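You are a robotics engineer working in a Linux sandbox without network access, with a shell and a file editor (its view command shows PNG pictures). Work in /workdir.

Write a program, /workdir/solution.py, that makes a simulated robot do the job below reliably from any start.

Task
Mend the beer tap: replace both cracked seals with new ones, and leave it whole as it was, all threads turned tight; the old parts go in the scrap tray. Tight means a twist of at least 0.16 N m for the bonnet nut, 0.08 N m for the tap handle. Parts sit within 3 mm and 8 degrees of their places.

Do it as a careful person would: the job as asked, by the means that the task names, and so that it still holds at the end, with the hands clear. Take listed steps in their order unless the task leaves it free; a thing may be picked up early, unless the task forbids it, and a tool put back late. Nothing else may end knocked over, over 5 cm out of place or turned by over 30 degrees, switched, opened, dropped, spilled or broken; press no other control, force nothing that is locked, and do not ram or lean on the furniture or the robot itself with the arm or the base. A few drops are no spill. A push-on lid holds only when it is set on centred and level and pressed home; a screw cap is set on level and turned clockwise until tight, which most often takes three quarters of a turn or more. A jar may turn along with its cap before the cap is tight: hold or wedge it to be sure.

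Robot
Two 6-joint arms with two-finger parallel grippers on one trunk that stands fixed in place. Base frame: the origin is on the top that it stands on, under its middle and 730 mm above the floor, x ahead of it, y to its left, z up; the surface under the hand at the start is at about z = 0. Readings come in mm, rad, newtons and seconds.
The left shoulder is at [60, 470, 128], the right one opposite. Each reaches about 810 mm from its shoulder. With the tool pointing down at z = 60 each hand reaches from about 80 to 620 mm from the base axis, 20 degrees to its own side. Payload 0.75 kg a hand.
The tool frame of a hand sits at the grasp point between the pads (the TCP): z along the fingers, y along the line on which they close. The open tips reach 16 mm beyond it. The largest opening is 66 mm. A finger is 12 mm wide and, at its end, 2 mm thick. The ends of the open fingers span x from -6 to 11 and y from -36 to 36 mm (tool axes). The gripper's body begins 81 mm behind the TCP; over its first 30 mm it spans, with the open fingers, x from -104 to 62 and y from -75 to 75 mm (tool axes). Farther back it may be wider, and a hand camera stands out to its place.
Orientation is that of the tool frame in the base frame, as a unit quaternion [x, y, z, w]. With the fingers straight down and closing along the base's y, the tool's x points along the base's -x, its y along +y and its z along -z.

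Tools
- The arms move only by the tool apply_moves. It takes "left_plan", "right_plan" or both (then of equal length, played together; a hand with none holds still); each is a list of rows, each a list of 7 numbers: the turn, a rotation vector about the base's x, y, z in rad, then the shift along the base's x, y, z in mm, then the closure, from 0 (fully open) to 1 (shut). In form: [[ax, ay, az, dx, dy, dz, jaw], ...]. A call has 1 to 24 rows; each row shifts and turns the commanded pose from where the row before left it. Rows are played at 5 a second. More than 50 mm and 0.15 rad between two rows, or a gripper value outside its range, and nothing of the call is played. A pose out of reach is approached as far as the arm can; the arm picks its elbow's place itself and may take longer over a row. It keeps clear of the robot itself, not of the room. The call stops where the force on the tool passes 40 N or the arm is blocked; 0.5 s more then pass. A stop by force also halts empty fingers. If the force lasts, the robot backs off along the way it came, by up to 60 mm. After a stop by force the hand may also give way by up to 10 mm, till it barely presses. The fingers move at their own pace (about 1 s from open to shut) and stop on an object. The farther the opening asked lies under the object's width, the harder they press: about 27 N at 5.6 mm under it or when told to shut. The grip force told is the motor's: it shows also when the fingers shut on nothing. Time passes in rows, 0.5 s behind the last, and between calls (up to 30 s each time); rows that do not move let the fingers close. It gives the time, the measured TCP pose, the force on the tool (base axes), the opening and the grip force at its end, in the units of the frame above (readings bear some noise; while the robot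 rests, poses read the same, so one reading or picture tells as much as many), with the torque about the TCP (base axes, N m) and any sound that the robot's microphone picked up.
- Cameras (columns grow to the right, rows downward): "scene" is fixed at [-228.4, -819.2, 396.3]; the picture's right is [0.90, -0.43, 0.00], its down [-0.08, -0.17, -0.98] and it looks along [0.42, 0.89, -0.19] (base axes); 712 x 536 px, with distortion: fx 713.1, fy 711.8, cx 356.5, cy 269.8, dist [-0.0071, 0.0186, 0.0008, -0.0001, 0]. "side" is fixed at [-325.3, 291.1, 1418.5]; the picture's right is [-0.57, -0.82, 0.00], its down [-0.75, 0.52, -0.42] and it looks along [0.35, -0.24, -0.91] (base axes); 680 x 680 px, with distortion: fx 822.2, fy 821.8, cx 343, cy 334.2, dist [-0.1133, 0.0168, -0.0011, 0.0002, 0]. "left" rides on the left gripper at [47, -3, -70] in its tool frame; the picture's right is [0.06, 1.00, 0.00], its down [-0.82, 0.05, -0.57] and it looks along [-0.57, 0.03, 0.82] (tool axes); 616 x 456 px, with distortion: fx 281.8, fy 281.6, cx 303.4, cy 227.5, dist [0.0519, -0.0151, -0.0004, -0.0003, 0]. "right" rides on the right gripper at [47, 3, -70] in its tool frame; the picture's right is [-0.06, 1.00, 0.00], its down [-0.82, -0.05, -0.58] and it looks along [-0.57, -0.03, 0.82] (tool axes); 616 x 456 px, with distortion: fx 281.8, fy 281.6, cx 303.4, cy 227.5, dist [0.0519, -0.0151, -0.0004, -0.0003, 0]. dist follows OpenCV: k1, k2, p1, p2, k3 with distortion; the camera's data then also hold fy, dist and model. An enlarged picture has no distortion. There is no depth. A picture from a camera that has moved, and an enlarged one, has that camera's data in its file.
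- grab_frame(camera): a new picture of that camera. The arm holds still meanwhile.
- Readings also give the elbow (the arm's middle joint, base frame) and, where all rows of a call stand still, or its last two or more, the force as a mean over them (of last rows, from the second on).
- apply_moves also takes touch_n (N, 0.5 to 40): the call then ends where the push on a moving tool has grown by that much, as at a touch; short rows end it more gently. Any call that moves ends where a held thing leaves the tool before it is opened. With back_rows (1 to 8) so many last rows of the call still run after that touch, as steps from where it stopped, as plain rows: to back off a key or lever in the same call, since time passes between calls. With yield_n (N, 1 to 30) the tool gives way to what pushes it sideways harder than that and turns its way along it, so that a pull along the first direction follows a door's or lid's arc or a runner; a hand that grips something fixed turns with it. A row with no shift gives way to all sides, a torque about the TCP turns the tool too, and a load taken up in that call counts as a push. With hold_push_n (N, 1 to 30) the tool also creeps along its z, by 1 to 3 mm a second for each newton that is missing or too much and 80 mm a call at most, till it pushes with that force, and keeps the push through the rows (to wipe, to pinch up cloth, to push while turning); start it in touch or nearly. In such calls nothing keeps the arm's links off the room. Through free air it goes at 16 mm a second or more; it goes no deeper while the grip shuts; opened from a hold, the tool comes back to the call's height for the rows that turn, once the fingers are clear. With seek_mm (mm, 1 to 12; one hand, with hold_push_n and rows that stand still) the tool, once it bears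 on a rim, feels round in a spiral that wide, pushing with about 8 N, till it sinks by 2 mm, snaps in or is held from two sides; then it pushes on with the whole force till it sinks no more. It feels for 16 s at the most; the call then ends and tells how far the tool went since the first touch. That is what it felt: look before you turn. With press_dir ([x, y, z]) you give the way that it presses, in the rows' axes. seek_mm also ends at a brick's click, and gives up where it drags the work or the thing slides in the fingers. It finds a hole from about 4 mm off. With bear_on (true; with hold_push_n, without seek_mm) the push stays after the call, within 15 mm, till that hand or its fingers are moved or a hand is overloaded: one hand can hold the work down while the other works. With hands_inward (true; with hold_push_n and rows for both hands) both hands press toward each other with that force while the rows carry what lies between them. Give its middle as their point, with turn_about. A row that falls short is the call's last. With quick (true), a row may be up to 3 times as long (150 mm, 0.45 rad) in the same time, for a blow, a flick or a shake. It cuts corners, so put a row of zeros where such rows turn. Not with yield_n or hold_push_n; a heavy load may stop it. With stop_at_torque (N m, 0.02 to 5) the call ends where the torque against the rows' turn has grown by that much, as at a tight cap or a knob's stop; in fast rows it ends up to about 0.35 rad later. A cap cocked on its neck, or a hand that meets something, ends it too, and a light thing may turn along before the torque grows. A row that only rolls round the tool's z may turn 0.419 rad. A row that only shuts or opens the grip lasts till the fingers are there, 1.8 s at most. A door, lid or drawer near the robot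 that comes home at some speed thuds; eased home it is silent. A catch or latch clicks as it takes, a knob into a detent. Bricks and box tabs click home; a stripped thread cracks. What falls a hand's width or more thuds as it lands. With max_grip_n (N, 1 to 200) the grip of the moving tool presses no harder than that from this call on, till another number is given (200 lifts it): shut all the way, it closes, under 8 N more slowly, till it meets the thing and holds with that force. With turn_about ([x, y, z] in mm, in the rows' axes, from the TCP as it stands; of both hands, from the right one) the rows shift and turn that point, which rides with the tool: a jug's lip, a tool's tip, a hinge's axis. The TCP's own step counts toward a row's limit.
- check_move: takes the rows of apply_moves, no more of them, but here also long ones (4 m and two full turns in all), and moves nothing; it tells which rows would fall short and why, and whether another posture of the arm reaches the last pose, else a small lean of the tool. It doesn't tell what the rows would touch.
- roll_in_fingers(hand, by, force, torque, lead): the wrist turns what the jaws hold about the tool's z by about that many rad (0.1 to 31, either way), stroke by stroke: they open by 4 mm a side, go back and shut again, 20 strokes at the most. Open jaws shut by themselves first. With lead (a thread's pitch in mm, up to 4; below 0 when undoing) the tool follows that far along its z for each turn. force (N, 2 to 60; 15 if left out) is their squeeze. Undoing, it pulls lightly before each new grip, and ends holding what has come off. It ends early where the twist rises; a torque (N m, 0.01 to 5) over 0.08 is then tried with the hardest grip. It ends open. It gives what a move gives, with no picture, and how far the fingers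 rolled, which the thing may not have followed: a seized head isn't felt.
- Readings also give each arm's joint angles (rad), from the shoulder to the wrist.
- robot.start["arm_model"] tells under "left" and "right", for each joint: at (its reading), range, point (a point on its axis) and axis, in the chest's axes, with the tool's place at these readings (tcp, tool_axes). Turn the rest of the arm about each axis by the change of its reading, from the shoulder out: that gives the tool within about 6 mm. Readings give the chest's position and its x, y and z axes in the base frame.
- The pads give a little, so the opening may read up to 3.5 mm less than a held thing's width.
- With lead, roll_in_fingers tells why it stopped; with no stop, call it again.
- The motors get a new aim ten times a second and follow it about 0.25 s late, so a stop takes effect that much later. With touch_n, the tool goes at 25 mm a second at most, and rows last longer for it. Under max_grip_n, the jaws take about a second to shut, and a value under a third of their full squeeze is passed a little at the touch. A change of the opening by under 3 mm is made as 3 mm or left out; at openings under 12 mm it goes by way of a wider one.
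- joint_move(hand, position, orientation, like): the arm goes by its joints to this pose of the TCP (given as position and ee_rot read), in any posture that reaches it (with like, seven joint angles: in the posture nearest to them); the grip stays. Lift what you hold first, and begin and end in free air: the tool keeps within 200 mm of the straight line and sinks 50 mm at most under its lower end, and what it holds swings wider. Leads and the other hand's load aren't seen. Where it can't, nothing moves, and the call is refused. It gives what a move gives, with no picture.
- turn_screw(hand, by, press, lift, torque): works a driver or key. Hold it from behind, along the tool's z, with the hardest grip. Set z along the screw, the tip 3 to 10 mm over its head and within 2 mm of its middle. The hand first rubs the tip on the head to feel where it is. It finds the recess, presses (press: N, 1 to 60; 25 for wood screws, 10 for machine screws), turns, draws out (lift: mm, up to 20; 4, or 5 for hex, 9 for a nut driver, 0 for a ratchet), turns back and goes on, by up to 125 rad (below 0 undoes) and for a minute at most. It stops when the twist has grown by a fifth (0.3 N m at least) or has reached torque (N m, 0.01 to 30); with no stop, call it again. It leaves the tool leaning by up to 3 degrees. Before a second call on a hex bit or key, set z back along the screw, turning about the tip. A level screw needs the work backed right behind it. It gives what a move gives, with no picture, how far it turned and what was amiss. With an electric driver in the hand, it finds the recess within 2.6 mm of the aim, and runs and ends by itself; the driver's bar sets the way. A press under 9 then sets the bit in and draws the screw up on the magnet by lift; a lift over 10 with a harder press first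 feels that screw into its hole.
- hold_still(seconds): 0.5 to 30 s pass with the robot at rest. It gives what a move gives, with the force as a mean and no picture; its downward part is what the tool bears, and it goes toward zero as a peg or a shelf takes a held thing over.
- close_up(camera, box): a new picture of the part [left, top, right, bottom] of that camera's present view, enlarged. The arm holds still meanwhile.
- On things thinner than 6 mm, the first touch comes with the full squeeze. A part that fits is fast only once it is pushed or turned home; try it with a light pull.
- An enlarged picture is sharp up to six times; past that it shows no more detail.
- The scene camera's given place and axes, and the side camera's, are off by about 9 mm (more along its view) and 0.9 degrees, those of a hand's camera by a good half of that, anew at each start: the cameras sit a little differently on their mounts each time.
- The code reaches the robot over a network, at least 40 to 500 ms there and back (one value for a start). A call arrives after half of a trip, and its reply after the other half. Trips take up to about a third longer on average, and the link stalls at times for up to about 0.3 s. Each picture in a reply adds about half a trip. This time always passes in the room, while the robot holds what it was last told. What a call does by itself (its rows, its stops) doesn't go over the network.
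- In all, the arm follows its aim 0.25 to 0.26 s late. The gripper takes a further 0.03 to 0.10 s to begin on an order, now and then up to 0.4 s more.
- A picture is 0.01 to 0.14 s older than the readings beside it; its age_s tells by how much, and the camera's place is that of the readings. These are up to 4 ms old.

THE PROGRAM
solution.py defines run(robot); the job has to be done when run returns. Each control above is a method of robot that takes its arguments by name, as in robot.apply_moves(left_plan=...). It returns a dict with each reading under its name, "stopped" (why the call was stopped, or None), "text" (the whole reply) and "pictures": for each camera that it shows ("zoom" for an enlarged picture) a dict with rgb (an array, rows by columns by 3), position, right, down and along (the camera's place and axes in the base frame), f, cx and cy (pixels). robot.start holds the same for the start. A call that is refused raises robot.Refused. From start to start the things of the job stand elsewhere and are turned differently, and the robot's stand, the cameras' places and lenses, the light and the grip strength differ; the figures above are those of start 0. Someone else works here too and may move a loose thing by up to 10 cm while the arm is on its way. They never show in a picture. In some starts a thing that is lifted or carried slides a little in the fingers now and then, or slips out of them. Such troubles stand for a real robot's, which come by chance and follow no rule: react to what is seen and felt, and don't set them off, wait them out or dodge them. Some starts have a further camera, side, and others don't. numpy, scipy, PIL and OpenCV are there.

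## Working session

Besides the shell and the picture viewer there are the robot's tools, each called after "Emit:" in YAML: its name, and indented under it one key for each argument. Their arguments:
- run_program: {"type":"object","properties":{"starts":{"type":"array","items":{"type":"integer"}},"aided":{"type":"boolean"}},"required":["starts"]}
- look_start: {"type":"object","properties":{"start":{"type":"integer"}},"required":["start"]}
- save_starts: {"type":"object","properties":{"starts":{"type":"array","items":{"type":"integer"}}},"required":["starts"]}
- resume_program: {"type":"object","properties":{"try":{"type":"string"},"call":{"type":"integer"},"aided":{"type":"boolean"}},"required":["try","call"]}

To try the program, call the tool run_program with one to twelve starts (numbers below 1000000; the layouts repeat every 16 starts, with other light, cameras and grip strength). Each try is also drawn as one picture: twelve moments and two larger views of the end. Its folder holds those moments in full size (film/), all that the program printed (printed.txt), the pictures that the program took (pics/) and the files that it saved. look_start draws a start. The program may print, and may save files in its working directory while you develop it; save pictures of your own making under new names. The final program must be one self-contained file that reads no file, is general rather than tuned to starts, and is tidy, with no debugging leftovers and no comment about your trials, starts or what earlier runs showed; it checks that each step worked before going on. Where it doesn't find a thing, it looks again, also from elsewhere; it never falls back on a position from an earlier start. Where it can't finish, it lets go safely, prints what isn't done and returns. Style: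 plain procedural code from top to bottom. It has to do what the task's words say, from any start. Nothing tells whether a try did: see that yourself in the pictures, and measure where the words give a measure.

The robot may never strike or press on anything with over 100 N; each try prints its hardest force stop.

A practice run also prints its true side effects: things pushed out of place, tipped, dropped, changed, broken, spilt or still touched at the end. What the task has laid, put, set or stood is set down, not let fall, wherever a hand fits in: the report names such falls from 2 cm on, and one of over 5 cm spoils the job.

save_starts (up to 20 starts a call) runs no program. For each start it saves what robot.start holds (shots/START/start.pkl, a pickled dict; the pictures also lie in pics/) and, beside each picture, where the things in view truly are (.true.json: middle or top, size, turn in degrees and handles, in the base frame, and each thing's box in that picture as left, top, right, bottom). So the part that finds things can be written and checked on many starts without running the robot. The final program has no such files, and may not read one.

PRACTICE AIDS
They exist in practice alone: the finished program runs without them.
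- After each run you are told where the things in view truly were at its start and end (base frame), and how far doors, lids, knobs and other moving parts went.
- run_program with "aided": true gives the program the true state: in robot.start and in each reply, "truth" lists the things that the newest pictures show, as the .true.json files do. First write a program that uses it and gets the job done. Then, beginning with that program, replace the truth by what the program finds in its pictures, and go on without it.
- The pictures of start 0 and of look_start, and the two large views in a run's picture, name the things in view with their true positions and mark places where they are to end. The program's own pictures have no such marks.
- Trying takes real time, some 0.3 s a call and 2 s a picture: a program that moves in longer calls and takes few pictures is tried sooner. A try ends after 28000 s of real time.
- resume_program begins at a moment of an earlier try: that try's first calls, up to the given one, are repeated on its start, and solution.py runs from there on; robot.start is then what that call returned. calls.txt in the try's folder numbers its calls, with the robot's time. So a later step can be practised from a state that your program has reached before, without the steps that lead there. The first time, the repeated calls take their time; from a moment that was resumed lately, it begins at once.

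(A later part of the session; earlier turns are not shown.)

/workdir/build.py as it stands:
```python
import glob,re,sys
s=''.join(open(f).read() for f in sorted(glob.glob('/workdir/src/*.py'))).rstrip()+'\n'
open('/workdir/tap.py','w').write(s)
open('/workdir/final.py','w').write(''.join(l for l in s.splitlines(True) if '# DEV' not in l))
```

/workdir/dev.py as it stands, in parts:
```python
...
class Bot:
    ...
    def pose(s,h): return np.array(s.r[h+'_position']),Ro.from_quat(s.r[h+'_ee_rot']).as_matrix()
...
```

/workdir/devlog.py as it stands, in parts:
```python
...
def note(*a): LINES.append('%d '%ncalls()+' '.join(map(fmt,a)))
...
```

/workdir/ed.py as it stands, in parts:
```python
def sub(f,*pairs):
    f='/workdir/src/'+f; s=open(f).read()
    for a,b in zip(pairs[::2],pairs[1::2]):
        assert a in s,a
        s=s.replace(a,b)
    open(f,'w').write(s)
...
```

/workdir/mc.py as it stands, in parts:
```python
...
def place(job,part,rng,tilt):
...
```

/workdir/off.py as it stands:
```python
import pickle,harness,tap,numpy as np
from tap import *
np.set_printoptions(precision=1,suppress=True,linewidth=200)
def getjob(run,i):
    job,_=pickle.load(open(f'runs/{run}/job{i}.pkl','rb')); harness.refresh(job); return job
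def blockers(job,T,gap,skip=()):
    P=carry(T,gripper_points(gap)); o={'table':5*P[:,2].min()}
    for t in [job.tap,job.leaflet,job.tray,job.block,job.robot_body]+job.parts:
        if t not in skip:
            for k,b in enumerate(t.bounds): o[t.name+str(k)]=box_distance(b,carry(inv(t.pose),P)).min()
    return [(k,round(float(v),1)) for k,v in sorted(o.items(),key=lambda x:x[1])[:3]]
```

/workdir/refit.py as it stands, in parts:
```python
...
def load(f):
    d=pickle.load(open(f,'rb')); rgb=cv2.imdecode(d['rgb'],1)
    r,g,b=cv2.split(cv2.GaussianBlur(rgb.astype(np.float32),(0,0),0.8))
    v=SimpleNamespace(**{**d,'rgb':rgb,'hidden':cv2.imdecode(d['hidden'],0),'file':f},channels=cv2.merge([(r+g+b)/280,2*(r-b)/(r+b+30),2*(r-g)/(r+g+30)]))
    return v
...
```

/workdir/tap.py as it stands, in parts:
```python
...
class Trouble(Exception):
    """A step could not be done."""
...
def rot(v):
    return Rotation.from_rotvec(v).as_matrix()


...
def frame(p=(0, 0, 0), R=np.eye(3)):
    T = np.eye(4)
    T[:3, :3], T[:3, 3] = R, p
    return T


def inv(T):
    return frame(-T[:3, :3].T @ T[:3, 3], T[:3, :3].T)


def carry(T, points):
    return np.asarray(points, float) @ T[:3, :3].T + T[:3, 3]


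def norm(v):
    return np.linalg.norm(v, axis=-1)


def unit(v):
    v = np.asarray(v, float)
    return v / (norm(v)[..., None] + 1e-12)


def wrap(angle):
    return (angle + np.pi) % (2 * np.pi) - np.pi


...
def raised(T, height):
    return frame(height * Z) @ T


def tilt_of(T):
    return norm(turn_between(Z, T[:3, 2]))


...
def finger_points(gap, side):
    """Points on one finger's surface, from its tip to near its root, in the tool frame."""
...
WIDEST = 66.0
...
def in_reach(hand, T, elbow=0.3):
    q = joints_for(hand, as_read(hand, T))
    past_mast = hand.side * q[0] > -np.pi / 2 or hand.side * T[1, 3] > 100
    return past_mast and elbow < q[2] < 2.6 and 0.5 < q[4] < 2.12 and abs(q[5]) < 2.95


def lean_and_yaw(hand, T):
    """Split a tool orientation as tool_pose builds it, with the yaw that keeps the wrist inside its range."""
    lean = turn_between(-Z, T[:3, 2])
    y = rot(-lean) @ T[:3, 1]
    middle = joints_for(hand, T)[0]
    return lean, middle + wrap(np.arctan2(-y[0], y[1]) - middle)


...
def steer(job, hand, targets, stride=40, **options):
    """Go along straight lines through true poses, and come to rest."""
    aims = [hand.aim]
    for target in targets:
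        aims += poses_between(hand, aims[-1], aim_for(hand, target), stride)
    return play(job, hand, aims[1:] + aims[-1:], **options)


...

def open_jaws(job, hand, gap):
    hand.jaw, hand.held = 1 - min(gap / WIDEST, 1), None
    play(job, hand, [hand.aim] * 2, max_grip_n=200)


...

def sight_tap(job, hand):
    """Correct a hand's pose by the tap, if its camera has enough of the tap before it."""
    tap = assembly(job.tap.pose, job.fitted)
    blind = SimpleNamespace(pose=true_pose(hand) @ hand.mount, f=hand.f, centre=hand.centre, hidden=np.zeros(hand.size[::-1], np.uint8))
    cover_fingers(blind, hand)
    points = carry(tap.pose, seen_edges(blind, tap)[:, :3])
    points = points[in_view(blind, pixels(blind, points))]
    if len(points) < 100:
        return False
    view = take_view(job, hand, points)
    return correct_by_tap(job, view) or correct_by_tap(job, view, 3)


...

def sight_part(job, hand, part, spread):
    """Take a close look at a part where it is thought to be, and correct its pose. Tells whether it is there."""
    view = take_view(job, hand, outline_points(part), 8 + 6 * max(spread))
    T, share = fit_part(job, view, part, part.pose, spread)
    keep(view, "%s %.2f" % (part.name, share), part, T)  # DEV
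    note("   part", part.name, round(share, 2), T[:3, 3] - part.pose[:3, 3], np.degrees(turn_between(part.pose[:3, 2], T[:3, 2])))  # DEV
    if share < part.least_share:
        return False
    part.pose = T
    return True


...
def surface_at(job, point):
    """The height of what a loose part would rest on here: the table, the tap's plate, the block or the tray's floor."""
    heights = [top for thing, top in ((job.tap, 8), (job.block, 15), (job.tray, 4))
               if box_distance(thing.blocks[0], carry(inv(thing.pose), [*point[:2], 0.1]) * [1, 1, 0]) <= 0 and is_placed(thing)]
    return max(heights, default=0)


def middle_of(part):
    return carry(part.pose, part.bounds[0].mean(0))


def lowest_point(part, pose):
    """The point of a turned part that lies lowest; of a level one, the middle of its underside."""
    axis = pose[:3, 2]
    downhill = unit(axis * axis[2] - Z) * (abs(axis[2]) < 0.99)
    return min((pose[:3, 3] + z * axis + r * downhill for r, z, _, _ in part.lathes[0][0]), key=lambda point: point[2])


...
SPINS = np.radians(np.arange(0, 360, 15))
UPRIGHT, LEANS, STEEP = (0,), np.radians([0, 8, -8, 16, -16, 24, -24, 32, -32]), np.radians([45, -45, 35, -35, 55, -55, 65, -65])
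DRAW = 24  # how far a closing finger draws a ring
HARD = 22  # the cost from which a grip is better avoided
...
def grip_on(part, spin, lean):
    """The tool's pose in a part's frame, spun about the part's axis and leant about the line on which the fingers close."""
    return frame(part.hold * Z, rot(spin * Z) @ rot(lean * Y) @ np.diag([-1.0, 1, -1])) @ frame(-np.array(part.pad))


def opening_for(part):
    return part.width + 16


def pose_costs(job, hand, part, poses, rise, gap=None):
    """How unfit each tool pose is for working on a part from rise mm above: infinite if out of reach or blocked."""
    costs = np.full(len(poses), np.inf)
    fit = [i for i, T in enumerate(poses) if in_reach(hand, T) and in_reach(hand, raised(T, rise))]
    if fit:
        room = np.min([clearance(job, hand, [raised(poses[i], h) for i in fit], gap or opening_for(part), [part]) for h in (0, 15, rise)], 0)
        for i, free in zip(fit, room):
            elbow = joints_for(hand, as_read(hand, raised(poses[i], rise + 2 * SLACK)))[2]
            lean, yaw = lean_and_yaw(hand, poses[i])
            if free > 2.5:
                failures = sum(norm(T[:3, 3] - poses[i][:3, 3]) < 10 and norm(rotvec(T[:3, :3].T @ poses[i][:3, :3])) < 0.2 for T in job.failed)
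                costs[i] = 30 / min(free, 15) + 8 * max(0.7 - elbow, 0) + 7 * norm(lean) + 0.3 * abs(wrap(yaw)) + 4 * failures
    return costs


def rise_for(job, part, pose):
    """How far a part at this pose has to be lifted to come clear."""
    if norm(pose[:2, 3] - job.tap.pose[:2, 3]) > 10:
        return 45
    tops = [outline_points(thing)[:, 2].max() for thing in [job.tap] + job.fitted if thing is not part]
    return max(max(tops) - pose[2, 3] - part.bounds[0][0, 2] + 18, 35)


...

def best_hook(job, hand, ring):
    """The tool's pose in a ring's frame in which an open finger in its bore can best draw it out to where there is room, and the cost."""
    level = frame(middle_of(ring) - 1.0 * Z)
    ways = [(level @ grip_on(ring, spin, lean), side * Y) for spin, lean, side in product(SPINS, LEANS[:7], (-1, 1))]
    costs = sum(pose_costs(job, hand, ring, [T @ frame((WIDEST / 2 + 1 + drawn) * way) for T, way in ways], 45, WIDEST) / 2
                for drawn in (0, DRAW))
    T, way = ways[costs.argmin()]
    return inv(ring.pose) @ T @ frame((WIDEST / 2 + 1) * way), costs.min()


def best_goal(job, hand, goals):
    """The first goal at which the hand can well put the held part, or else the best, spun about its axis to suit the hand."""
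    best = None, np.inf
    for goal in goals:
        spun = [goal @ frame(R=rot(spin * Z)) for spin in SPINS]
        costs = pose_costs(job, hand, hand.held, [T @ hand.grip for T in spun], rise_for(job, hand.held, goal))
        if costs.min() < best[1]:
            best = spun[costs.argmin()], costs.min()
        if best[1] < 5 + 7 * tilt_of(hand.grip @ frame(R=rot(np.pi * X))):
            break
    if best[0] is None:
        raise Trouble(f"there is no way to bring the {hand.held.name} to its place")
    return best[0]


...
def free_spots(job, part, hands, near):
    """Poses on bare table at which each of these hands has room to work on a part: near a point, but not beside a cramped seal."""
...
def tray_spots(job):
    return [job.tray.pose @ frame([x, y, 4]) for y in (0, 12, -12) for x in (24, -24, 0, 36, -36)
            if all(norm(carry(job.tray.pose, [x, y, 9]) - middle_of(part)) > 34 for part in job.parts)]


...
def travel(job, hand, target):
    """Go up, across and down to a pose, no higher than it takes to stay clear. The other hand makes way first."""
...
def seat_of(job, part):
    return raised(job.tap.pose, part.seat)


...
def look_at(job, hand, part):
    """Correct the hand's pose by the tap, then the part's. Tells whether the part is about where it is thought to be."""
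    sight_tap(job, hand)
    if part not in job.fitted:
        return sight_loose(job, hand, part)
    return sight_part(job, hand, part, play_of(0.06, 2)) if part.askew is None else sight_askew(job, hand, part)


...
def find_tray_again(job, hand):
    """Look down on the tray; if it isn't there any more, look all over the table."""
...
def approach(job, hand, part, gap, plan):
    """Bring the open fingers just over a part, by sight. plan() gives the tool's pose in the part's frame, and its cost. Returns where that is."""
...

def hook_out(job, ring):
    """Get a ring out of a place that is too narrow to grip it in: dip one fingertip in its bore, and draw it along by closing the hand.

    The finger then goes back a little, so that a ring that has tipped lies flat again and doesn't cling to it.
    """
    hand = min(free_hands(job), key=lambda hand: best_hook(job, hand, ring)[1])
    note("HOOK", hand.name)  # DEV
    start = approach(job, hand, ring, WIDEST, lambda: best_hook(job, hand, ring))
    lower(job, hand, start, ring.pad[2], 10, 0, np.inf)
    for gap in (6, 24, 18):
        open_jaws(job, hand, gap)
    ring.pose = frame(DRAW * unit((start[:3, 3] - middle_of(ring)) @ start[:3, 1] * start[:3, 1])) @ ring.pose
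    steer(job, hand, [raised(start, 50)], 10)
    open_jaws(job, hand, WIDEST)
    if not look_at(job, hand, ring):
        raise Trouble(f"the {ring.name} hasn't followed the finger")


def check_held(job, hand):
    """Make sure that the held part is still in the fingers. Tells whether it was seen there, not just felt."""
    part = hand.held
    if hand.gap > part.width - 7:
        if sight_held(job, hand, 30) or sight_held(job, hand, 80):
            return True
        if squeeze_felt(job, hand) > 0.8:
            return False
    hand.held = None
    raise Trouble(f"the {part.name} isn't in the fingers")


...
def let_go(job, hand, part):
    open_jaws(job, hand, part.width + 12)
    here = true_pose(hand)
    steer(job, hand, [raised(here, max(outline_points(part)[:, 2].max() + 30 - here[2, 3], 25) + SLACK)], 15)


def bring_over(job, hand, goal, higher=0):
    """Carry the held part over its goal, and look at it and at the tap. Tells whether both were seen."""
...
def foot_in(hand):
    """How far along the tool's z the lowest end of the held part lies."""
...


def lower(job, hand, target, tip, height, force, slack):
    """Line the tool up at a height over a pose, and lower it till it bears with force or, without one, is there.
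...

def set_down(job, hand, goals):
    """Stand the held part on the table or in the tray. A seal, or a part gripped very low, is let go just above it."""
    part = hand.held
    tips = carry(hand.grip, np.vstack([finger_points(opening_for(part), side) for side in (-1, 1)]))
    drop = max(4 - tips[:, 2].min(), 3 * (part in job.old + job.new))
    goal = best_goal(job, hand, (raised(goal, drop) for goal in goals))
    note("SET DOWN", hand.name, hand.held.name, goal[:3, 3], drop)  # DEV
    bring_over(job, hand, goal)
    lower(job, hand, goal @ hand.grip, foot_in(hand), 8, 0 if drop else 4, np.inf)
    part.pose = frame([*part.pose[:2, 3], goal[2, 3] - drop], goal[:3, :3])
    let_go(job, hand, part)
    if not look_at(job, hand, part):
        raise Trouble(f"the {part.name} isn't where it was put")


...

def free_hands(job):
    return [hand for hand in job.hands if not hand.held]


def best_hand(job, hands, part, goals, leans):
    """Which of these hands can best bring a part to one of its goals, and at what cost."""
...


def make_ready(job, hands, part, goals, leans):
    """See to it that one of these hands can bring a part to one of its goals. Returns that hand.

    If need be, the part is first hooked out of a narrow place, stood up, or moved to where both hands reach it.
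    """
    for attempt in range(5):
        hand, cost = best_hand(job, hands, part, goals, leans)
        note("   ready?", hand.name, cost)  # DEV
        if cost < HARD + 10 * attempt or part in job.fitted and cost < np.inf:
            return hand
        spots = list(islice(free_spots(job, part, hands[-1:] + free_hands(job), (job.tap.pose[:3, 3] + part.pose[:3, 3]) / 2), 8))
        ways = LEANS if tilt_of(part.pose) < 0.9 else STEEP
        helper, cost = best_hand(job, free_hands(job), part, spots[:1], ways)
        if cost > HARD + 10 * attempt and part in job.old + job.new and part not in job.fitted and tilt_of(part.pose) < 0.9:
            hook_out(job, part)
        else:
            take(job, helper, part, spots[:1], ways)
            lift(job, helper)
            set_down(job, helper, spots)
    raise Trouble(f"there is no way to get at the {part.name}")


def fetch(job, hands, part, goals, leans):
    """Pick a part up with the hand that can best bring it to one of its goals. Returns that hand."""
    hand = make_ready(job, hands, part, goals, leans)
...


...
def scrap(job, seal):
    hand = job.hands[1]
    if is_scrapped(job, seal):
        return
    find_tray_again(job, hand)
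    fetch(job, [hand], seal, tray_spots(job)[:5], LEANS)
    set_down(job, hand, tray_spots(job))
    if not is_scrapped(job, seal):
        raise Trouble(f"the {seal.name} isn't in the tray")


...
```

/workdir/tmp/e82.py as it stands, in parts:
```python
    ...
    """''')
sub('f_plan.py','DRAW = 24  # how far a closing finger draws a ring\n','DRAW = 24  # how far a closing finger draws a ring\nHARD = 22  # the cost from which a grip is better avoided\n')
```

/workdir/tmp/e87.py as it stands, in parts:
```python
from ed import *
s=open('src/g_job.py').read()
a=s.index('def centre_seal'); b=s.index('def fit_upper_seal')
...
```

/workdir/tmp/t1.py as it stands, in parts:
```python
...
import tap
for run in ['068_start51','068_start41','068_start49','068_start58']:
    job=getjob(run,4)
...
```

View /workdir/tmp/m.png

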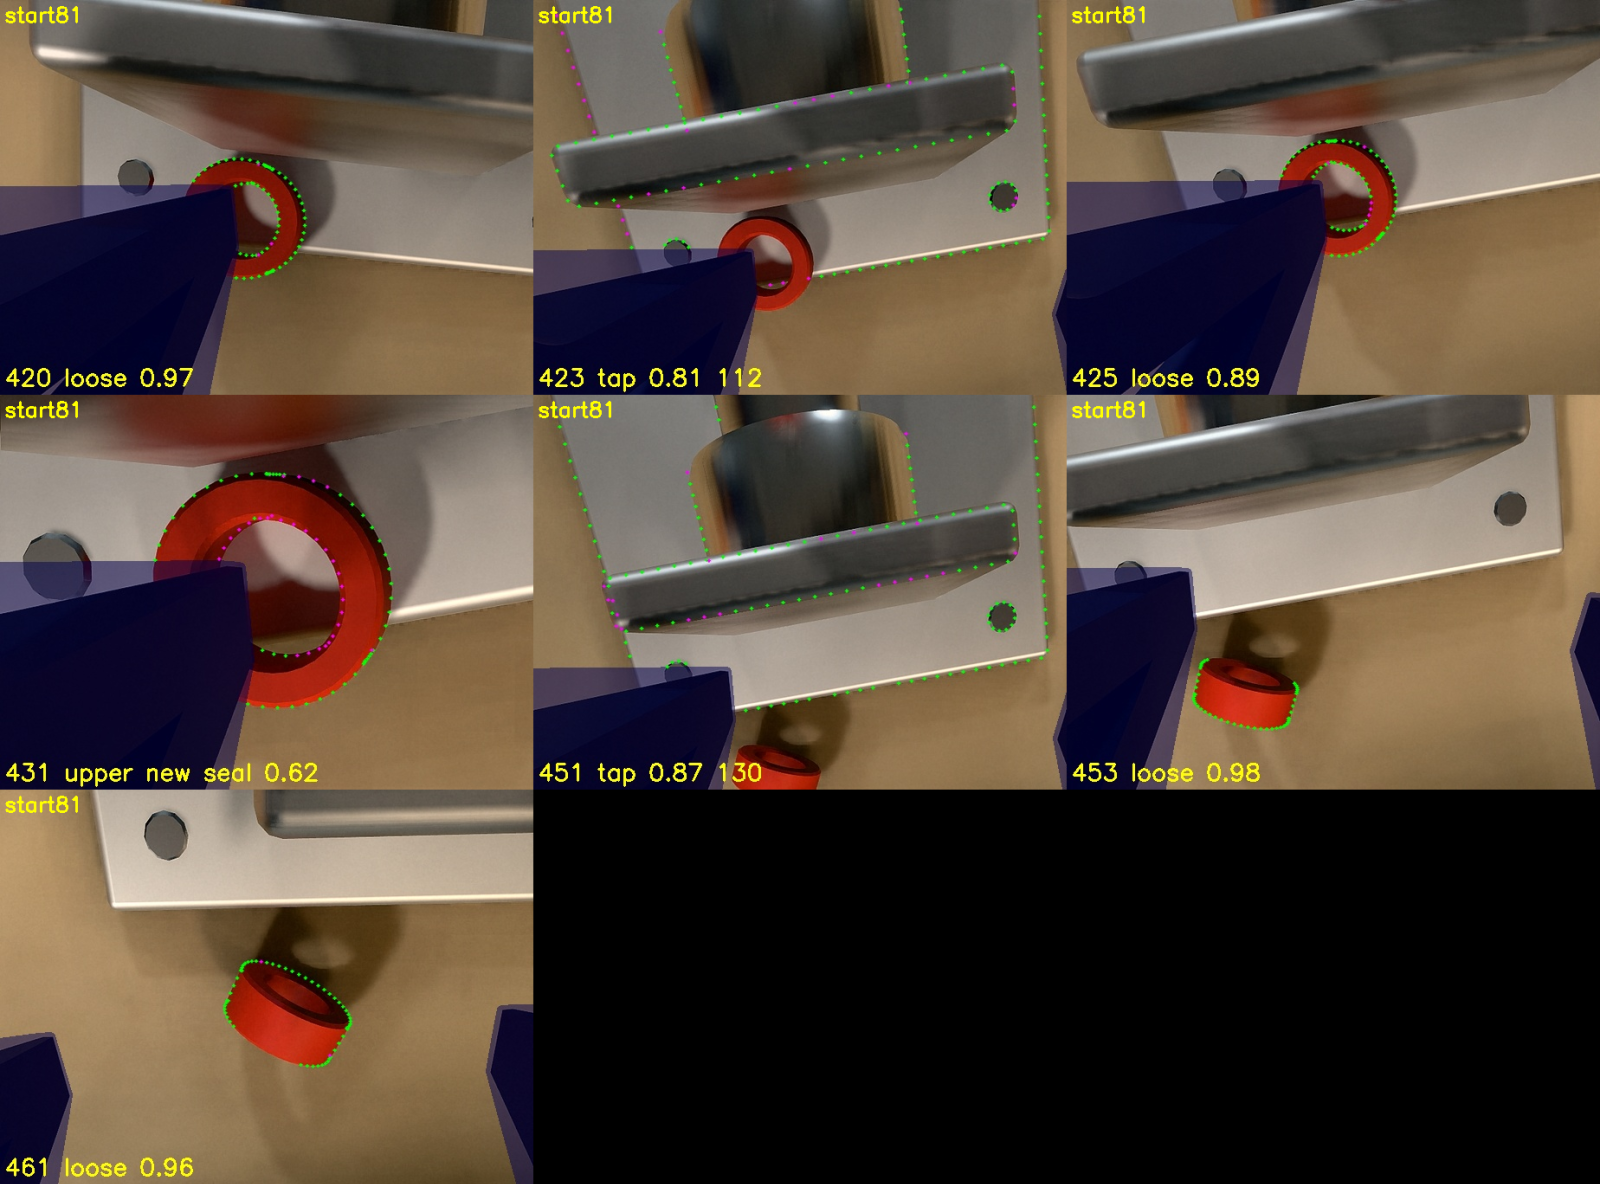

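```bash
cd /workdir && cat > tmp/w1.py <<'EOF'
import pickle
for run,a in (('077_start81',450),('068_start51',455)):
  L=pickle.load(open(f'/workdir/runs/{run}/log.pkl','rb'))
  print([(i,r.get('t') or L[i-1][2].get('t'),t['centre'],t['yaw'],t['tilt']) for i,(n,k,r) in enumerate(L[:a+45]) if i>a and n=='close_up' for t in r.get('truth',[]) if t['name']=='new seal' and t['centre'][2]<50])
EOF
python tmp/w1.py; ls -d runs/06[4-9]* runs/07[257]* | wc -l; grep -h TROUBLE runs/06[4-9]*/notes.txt runs/07[257]*/notes.txt | sed 's/^ *[0-9]* *TROUBLE the //' | sort | uniq -c | sort -rn | head -40; cat > tmp/w2.py <<'EOF'
from off import *
for run in ('077_start81','072_start65','068_start49','077_start89','077_start79'):
    job=getjob(run,9); s=job.new[1]; print(run,(inv(job.tap.pose)@s.pose)[:3,3],np.degrees(tilt_of(s.pose)).round(),job.tap.pose[:2,3])
    for h in job.hands:
        R=[]
        for lean in np.radians([0,8,-8,16,-16,24,-24,32,-32,40,-40]):
            for spin in SPINS:
                T=s.pose@grip_on(s,spin,lean)
                if in_reach(h,T) and in_reach(h,raised(T,45)):
                    b=min((blockers(job,raised(T,z),41,[s]) for z in (0,15,45)),key=lambda b:b[0][1])
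                    c=pose_costs(job,h,s,[seat_of(job,s)@grip_on(s,q,lean) for q in SPINS],rise_for(job,s,seat_of(job,s))).min()
                    R.append((b[0][1],round(np.degrees(lean)),round(np.degrees(lean_and_yaw(h,T)[1])),b[:2],round(c,1)))
        for r in sorted(R,key=lambda r:-r[0])[:3]: print('  ',h.name,str(r).replace('np.float64',''))
EOF
./py tmp/w2.py
```

```text
[(451, 736.6, [230.0, -25.0, 12.0], -117.0, 90), (453, 738.2, [230.0, -25.0, 12.0], -117.0, 90), (461, 756.5, [230.0, -25.0, 12.0], -117.0, 90), (468, 770.1, [230.0, -25.0, 12.0], -117.0, 90), (475, 783.0, [230.0, -25.0, 12.0], -117.0, 90), (482, 795.8, [230.0, -25.0, 12.0], -117.0, 90), (489, 808.7, [230.0, -25.0, 12.0], -117.0, 90)]
[(456, 700.0, [81.0, 5.0, 49.0], -42.0, 34), (458, 701.5, [81.0, 5.0, 49.0], -42.0, 34), (470, 721.8, [133.0, -521.0, -722.0], 87.0, 165), (473, 725.1, [131.0, -521.0, -725.0], 86.0, 180), (476, 728.4, [131.0, -521.0, -725.0], 86.0, 180), (479, 731.6, [131.0, -521.0, -725.0], 86.0, 180), (483, 739.0, [131.0, -521.0, -725.0], 86.0, 180), (486, 742.2, [131.0, -521.0, -725.0], 86.0, 180), (489, 745.5, [131.0, -521.0, -725.0], 86.0, 180), (492, 748.8, [131.0, -521.0, -725.0], 86.0, 180), (496, 763.8, [131.0, -521.0, -725.0], 86.0, 180)]
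62
     15 left hand can't get at the upper new seal
      9 lower cracked seal isn't in the fingers
      9 left arm was stopped on its way: out of reach
      6 lower cracked seal sits badly in the fingers
      5 upper new seal isn't in the fingers
      5 upper new seal can't be found
      5 lower cracked seal can't be found
      4 tap handle can't be found
      4 fingers missed the tap handle
      3 upper new seal can't be lined up with the tap
      3 tap handle has slipped out of the fingers
      3 lower cracked seal has slipped out of the fingers
      3 bonnet nut isn't where it was
      2 upper cracked seal isn't where it was
      2 upper cracked seal isn't in the fingers
      2 right arm was stopped on its way: stopped in row 3 (right hand): the force on the tool passed its limit at 40 N (the readings are from after the stop); the commanded pose is now the measured one
      2 lower new seal isn't in the fingers
      2 lower new seal has slipped out of the fingers
      2 lower cracked seal can't be made out
      2 left hand doesn't get where it is sent
      1 upper new seal sits badly in the fingers
      1 upper new seal isn't where it was
      1 right hand doesn't get where it is sent
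      1 lower new seal can't be found
      1 lower cracked seal isn't where it was put
      1 lower cracked seal isn't where it was
      1 lever isn't where it was
      1 fingers missed the upper cracked seal
      1 bonnet nut doesn't catch its thread
077_start81 [ 71.2 -16.2   4.9] 26.0 [125.1   3.4]
   left (0.4, -8, -1, [('tap0', 0.4), ('tap1', 3.4)], (4.5))
   left (-0.2, 0, 0, [('tap0', -0.2), ('tap1', 5.1)], (3.5))
   left (-0.3, 0, -180, [('tap0', -0.3), ('tap1', 5.3)], (3.5))
   right (0.4, -8, -1, [('tap0', 0.4), ('tap1', 3.4)], (4.5))
   right (-0.2, 0, 0, [('tap0', -0.2), ('tap1', 5.1)], (3.5))
   right (-0.3, 0, 180, [('tap0', -0.3), ('tap1', 5.3)], (3.5))
072_start65 [ 77.4 -16.2   7.4] 0.0 [124.4   4.2]
   left (4.1, 16, 0, [('tap0', 4.1), ('tap1', 4.8)], (5.6))
   left (4.1, 16, -15, [('tap0', 4.1), ('tap1', 6.0)], (5.6))
   left (3.8, -16, -195, [('tap1', 3.8), ('tap0', 4.0)], (5.6))
   right (4.1, 16, 0, [('tap0', 4.1), ('tap1', 4.8)], (5.6))
   right (4.1, 16, -15, [('tap0', 4.1), ('tap1', 6.0)], (5.6))
   right (3.8, -16, 165, [('tap1', 3.8), ('tap0', 4.0)], (5.6))
068_start49 [ 74.3 -16.1   7.4] 0.0 [124.5   3.7]
   left (4.1, 16, -15, [('tap0', 4.1), ('tap1', 5.5)], (5.4))
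   left (3.5, 24, 0, [('tap0', 3.5), ('tap1', 5.9)], (6.4))
   left (3.5, 24, -15, [('tap0', 3.5), ('tap1', 6.6)], (6.4))
   right (4.1, 16, -15, [('tap0', 4.1), ('tap1', 5.5)], (5.4))
   right (3.5, 24, 0, [('tap0', 3.5), ('tap1', 5.9)], (6.4))
   right (3.5, 24, -15, [('tap0', 3.5), ('tap1', 6.6)], (6.4))
077_start89 [ 88.3 247.3  -0.6] 0.0 [172.7 -46. ]
   left (14.5, 0, 0, [('table', 14.5), ('leaflet0', 18.9)], (6.9))
   left (14.5, 0, 15, [('table', 14.5), ('leaflet0', 18.7)], (6.9))
   left (14.5, 0, 30, [('table', 14.5), ('leaflet0', 31.3)], (6.9))
   right (2.3, 32, 240, [('table', 2.3), ('leaflet0', 27.1)], (7.4))
   right (2.3, 32, -90, [('table', 2.3), ('leaflet0', 21.0)], (7.4))
   right (1.7, -32, 75, [('table', 1.7), ('leaflet0', 26.1)], (7.7))
077_start79 [-37.   44.8   7.6] 41.0 [173.1  48.9]
   left (2.3, 40, 18, [('tap3', 2.3), ('lever0', 2.5)], (8.4))
   left (0.1, 24, 20, [('tap2', 0.1), ('tap3', 1.2)], (6.4))
   left (0.1, -24, -160, [('tap2', 0.1), ('tap3', 2.9)], (6.5))
   right (-4.8, -24, 187, [('tap3', -4.8), ('tap2', -0.5)], (6.8))
   right (-5.4, 24, 7, [('tap3', -5.4), ('tap2', -0.9)], (6.8))
   right (-5.5, -24, 175, [('tap2', -5.5), ('tap3', 1.2)], (6.8))
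```

```bash
cd /workdir && cat > tmp/e88.py <<'EOF'
from ed import *
s=open('src/f_plan.py').read()
a=s.index('def best_hook'); b=s.index('def best_goal')
s=s[:a]+'''def best_nudge(job, hand, ring):
    """The tool's pose in a ring's frame from which one closing finger can best shift it to where there is room, and the cost.

    That finger stands in the bore of a lying ring, and before the top of one that stands on its rim.
    """
    if is_tipped(ring):
        spins = np.arctan2(ring.pose[1, 2], ring.pose[0, 2]) + np.radians([90, -90, 75, -75, 105, -105])
        level, aside, drawn = frame(middle_of(ring) + 2 * Z), WIDEST / 2 - 14, 0
    else:
        spins, level, aside, drawn = SPINS, frame(middle_of(ring) - Z), WIDEST / 2 + 1, DRAW
    ways = [(level @ grip_on(ring, spin, lean), side * Y) for spin, lean, side in product(spins, LEANS[:7], (-1, 1))]
    costs = sum(pose_costs(job, hand, ring, [T @ frame(far * way) for T, way in ways], 45, WIDEST) for far in (aside, aside + drawn)) / 2
    T, way = ways[costs.argmin()]
    return inv(ring.pose) @ T @ frame(aside * way), costs.min()


'''+s[b:]
open('src/f_plan.py','w').write(s)
sub('f_plan.py','''                costs[i] = 30 / min(free, 15) + 8 * max(0.7 - elbow, 0) + 7 * norm(lean) + 0.3 * abs(wrap(yaw)) + 4 * failures''',
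'''                strain = 8 * max(0.7 - elbow, 0) + 20 * max(elbow - 2.35, 0)
                costs[i] = 30 / min(free, 15) + strain + 7 * norm(lean) + 0.3 * abs(wrap(yaw)) + 4 * failures''',
'''def opening_for(part):''','''def is_tipped(part):
    return tilt_of(part.pose) > 0.9


def opening_for(part):''',
'''for y in (0, 12, -12) for x in (24, -24, 0, 36, -36)
            if all(norm(carry(job.tray.pose, [x, y, 9]) - middle_of(part)) > 34 for part in job.parts)]''',
'''for y in (0, 12, -12) for x in (19, -19, 32, -32)
            if all(norm(carry(job.tray.pose, [x, y, 9]) - middle_of(part)) > 33 for part in job.parts)]''')
s=open('src/g_job.py').read()
a=s.index('def hook_out'); b=s.index('def check_held')
s=s[:a]+'''def nudge(job, ring):
    """Shift a ring that can't be gripped as it is, with one closing finger: push it over, or draw it by its bore out of a narrow place.

    The finger then goes back a little, so that a drawn ring that has tipped lies flat again and doesn't cling to it.
    """
    hand = min(free_hands(job), key=lambda hand: best_nudge(job, hand, ring)[1])
    note("HOOK", hand.name, is_tipped(ring))  # DEV
    start = approach(job, hand, ring, WIDEST, lambda: best_nudge(job, hand, ring))
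    if best_hand(job, free_hands(job), ring, [], LEANS)[1] < HARD - 5:
        return
    lower(job, hand, start, ring.pad[2], 10, 0, np.inf)
    for gap in (22, 28) if is_tipped(ring) else (6, 24, 18):
        open_jaws(job, hand, gap)
    end = middle_of(ring) + DRAW * unit((start[:3, 3] - middle_of(ring)) @ start[:3, 1] * start[:3, 1])
    ring.pose = frame([*end[:2], surface_at(job, end)])
    steer(job, hand, [raised(start, 50)], 10)
    open_jaws(job, hand, WIDEST)
    if not look_at(job, hand, ring):
        raise Trouble(f"the {ring.name} hasn't followed the finger")


'''+s[b:]
a=s.index('def set_down'); b=s.index('def free_hands')
s=s[:a]+'''def stand_on(job, hand, spots):
    """Lower the held part, upright, on one of these spots. One that is gripped very low stays just above it."""
    part = hand.held
    tips = carry(hand.grip, np.vstack([finger_points(opening_for(part), side) for side in (-1, 1)]))
    drop = max(4 - tips[:, 2].min(), 0)
    goal = best_goal(job, hand, (raised(spot, drop) for spot in spots))
    note("SET DOWN", hand.name, hand.held.name, goal[:3, 3], drop)  # DEV
    bring_over(job, hand, goal)
    lower(job, hand, goal @ hand.grip, foot_in(hand), 8, 0 if drop else 4, np.inf)


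def hold_over(job, hand, spots):
    """Lower the held seal to just above the best of these spots, as level as the way it hangs in the fingers allows."""
    seal = hand.held
    middle = carry(inv(hand.grip), seal.bounds[0].mean(0))
    ways = list(product(islice(spots, 12), SPINS[::2], np.radians([0, 20, -20])))
    poses = [frame(spot[:3, 3] + 9 * Z, grip_on(seal, spin, lean)[:3, :3]) @ frame(-middle) for spot, spin, lean in ways]
    costs = pose_costs(job, hand, seal, poses, 45) + [8 * tilt_of(T @ inv(hand.grip)) for T in poses]
    if np.all(np.isinf(costs)):
        raise Trouble(f"there is no room to put the {seal.name} down")
    pose, floor = poses[costs.argmin()], ways[costs.argmin()][0][2, 3]
    note("HOLD OVER", hand.name, seal.name, pose[:3, 3], costs.min(), np.degrees(np.r_[lean_and_yaw(hand, pose)]))  # DEV
    travel(job, hand, raised(pose, 45))
    check_held(job, hand)
    pose = raised(pose, max(floor + 3 - lowest_point(seal, pose @ inv(hand.grip))[2], -1))
    lower(job, hand, pose, seal.pad[2], 8, 0, np.inf)


def set_down(job, hand, spots):
    """Put the held part down on the table or in the tray, and look at it."""
    part = hand.held
    if part in job.old + job.new:
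        hold_over(job, hand, spots)
    else:
        stand_on(job, hand, spots)
    part.pose = frame([*middle_of(part)[:2], surface_at(job, middle_of(part))])
    let_go(job, hand, part)
    if not look_at(job, hand, part):
        raise Trouble(f"the {part.name} isn't where it was put")


def put_aside(job, hand):
    set_down(job, hand, islice(free_spots(job, hand.held, [hand], job.tap.pose[:3, 3] + hand.side * 60 * Y), 60))


'''+s[b:]
open('src/g_job.py','w').write(s)
sub('g_job.py','''        ways = LEANS if tilt_of(part.pose) < 0.9 else STEEP
        helper, cost = best_hand(job, free_hands(job), part, spots[:1], ways)
        if cost > HARD + 10 * attempt and part in job.old + job.new and part not in job.fitted and tilt_of(part.pose) < 0.9:
            hook_out(job, part)
''','''        ways = STEEP if is_tipped(part) else LEANS
        helper, cost = best_hand(job, free_hands(job), part, spots[:1], ways)
        if part in job.old + job.new and part not in job.fitted and (cost > HARD + 10 * attempt or is_tipped(part)):
            nudge(job, part)
''','''    fetch(job, [hand], seal, tray_spots(job)[:5], LEANS)
    set_down(job, hand, tray_spots(job))
''','''    fetch(job, [hand], seal, [], LEANS)
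    set_down(job, hand, tray_spots(job))
    find_tray_again(job, hand)
''','''    If need be, the part is first hooked out of a narrow place, stood up, or moved to where both hands reach it.''',
'''    If need be, the part is first nudged, stood up, or moved to where both hands reach it.''')
EOF
./py tmp/e88.py && ./go.sh && python undef.py; cat > tmp/s6.py <<'EOF'
from off import *
import tap,time,devlog
calls=[]
def mock(f,ret=None):
    def g(*a,**k):
        calls.append((f,[x[:3,3].round(1).tolist() for x in a if isinstance(x,np.ndarray)]+[x for x in a if isinstance(x,(int,float))])); return ret
    setattr(tap,f,g)
for f in ('open_jaws','travel','settle','sight_tap','lower','steer','let_go','check_held','sight_part'): mock(f)
mock('look_at',True)
tap.note=lambda *a:print('  ',*a)
for run in ('077_start80','077_start77','077_start88'):
  for sw in (0,0.8):
    job=getjob(run,6); h=job.hands[1]; s=job.old[0]; h.held=s; h.grip=grip_on(s,0,sw); t=time.time()
    hold_over(job,h,tray_spots(job)); print(calls,round(time.time()-t,1)); calls.clear()
t=time.time(); s.pose=frame([250,-100,100]); put_aside(job,h); print(calls,time.time()-t); calls.clear()
job=getjob('077_start81',9); s=job.new[1]
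for yaw in (0,0.5,1.2,1.57):
    s.pose=frame([230,-25,12.4],rot(yaw*Z)@rot(np.pi/2*Y))@frame(-5*Z); t=time.time()
    nudge(job,s); print(calls,s.pose[:3,3],time.time()-t); calls.clear()
EOF
./py tmp/s6.py
```

```text
unused top set()
   HOLD OVER right lower cracked seal [  80.6 -331.4   27.2] 4.399803314866505 [ 0. -0.  0. 60.]
[('travel', [[80.6, -331.4, 72.2]]), ('check_held', []), ('lower', [[80.6, -331.4, 26.2], 15, 8, 0, inf])] 0.2
   HOLD OVER right lower cracked seal [  83.3 -326.8   25.4] 9.63863858557625 [-17.3  10.    0.   60. ]
[('travel', [[83.3, -326.8, 70.4]]), ('check_held', []), ('lower', [[83.3, -326.8, 29.0], 15, 8, 0, inf])] 0.2
   HOLD OVER right lower cracked seal [ 293.  -182.5   27.2] 2.9608179504364993 [ 0. -0.  0. 30.]
[('travel', [[293.0, -182.5, 72.2]]), ('check_held', []), ('lower', [[293.0, -182.5, 26.2], 15, 8, 0, inf])] 0.4
   HOLD OVER right lower cracked seal [ 293.5 -182.2   27.4] 9.298649739638948 [ 0. -0.  0. 30.]
[('travel', [[293.5, -182.2, 72.4]]), ('check_held', []), ('lower', [[293.5, -182.2, 33.6], 15, 8, 0, inf])] 0.4
   HOLD OVER right lower cracked seal [ 294.5 -235.4   27.2] 2.9608179504364998 [  0.  -0.   0. -30.]
[('travel', [[294.5, -235.4, 72.2]]), ('check_held', []), ('lower', [[294.5, -235.4, 26.2], 15, 8, 0, inf])] 0.4
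   HOLD OVER right lower cracked seal [ 295.  -235.7   27.4] 9.398639383937851 [  0.  -0.   0. -30.]
[('travel', [[295.0, -235.7, 72.4]]), ('check_held', []), ('lower', [[295.0, -235.7, 33.6], 15, 8, 0, inf])] 0.4
   HOLD OVER right lower cracked seal [ 128.2 -290.    21.4] 8.050934149585713 [ 0. 20. -0.  0.]
[('travel', [[128.2, -290.0, 66.4]]), ('check_held', []), ('lower', [[128.2, -290.0, 25.0], 15, 8, 0, inf]), ('let_go', []), ('look_at', [])] 0.9905009269714355
   HOOK left True
      grip 4.0152263182259 [ 0. -0.  0. 75.]
[('open_jaws', [66.0]), ('travel', [[249.4, -27.1, 68.9]]), ('look_at', []), ('open_jaws', [66.0]), ('steer', [15]), ('settle', [[249.4, -27.1, 43.9], 15, 2]), ('sight_part', []), ('lower', [[249.4, -27.1, 33.9], 15, 10, 0, inf]), ('open_jaws', [22]), ('open_jaws', [28]), ('steer', [10]), ('open_jaws', [66.0]), ('look_at', [])] [253.5 -31.2   0. ] 0.7645750045776367
   HOOK left True
      grip 2.6620539204084017 [ -0.    0.    0.  -46.4]
[('open_jaws', [66.0]), ('travel', [[218.5, -40.1, 68.9]]), ('look_at', []), ('open_jaws', [66.0]), ('steer', [15]), ('settle', [[218.5, -40.1, 43.9], 15, 2]), ('sight_part', []), ('lower', [[218.5, -40.1, 33.9], 15, 10, 0, inf]), ('open_jaws', [22]), ('open_jaws', [28]), ('steer', [10]), ('open_jaws', [66.0]), ('look_at', [])] [212.9 -41.4   0. ] 0.8798849582672119
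   HOOK left True
      grip 2.0326990816987243 [-0.   0.   0.  -6.2]
[('open_jaws', [66.0]), ('travel', [[235.1, -6.1, 68.9]]), ('look_at', []), ('open_jaws', [66.0]), ('steer', [15]), ('settle', [[235.1, -6.1, 43.9], 15, 2]), ('sight_part', []), ('lower', [[235.1, -6.1, 33.9], 15, 10, 0, inf]), ('open_jaws', [22]), ('open_jaws', [28]), ('steer', [10]), ('open_jaws', [66.0]), ('look_at', [])] [232.7  -0.9   0. ] 1.053084373474121
   HOOK left True
      grip 2.000238898038469 [ 0. -0.  0. -0.]
[('open_jaws', [66.0]), ('travel', [[232.9, -5.7, 68.9]]), ('look_at', []), ('open_jaws', [66.0]), ('steer', [15]), ('settle', [[232.9, -5.7, 43.9], 15, 2]), ('sight_part', []), ('lower', [[232.9, -5.7, 33.9], 15, 10, 0, inf]), ('open_jaws', [22]), ('open_jaws', [28]), ('steer', [10]), ('open_jaws', [66.0]), ('look_at', [])] [230.   -0.7   0. ] 1.1003587245941162
```

```bash
cd /workdir && cat go.sh && wc -l src/*.py final.py && cat solution.py && ls tmp/e8*.py
```

```text
#!/bin/bash
# go.sh [first last resume]
python build.py
cat > solution.py <<EOT
import sys; sys.path.insert(0,'/workdir')
import harness
def run(robot): harness.run(robot,${1:-0},${2:-99},${3:+'$3'})
EOT
if [ -n "$3" ]; then python -c "
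import pickle,tap,glob
for f in sorted(glob.glob('runs/$3/job$1.pkl')): print(f,'call',pickle.load(open(f,'rb'))[1])"; fi
    86 src/a_geom.py
   183 src/b_things.py
   111 src/c_edges.py
   186 src/d_arm.py
   404 src/e_see.py
   188 src/f_plan.py
   690 src/g_job.py
  1801 final.py
  3649 total
import sys; sys.path.insert(0,'/workdir')
import harness
def run(robot): harness.run(robot,0,99,)
tmp/e80.py
tmp/e81.py
tmp/e82.py
tmp/e83.py
tmp/e84.py
tmp/e85.py
tmp/e86.py
tmp/e87.py
tmp/e88.py
```

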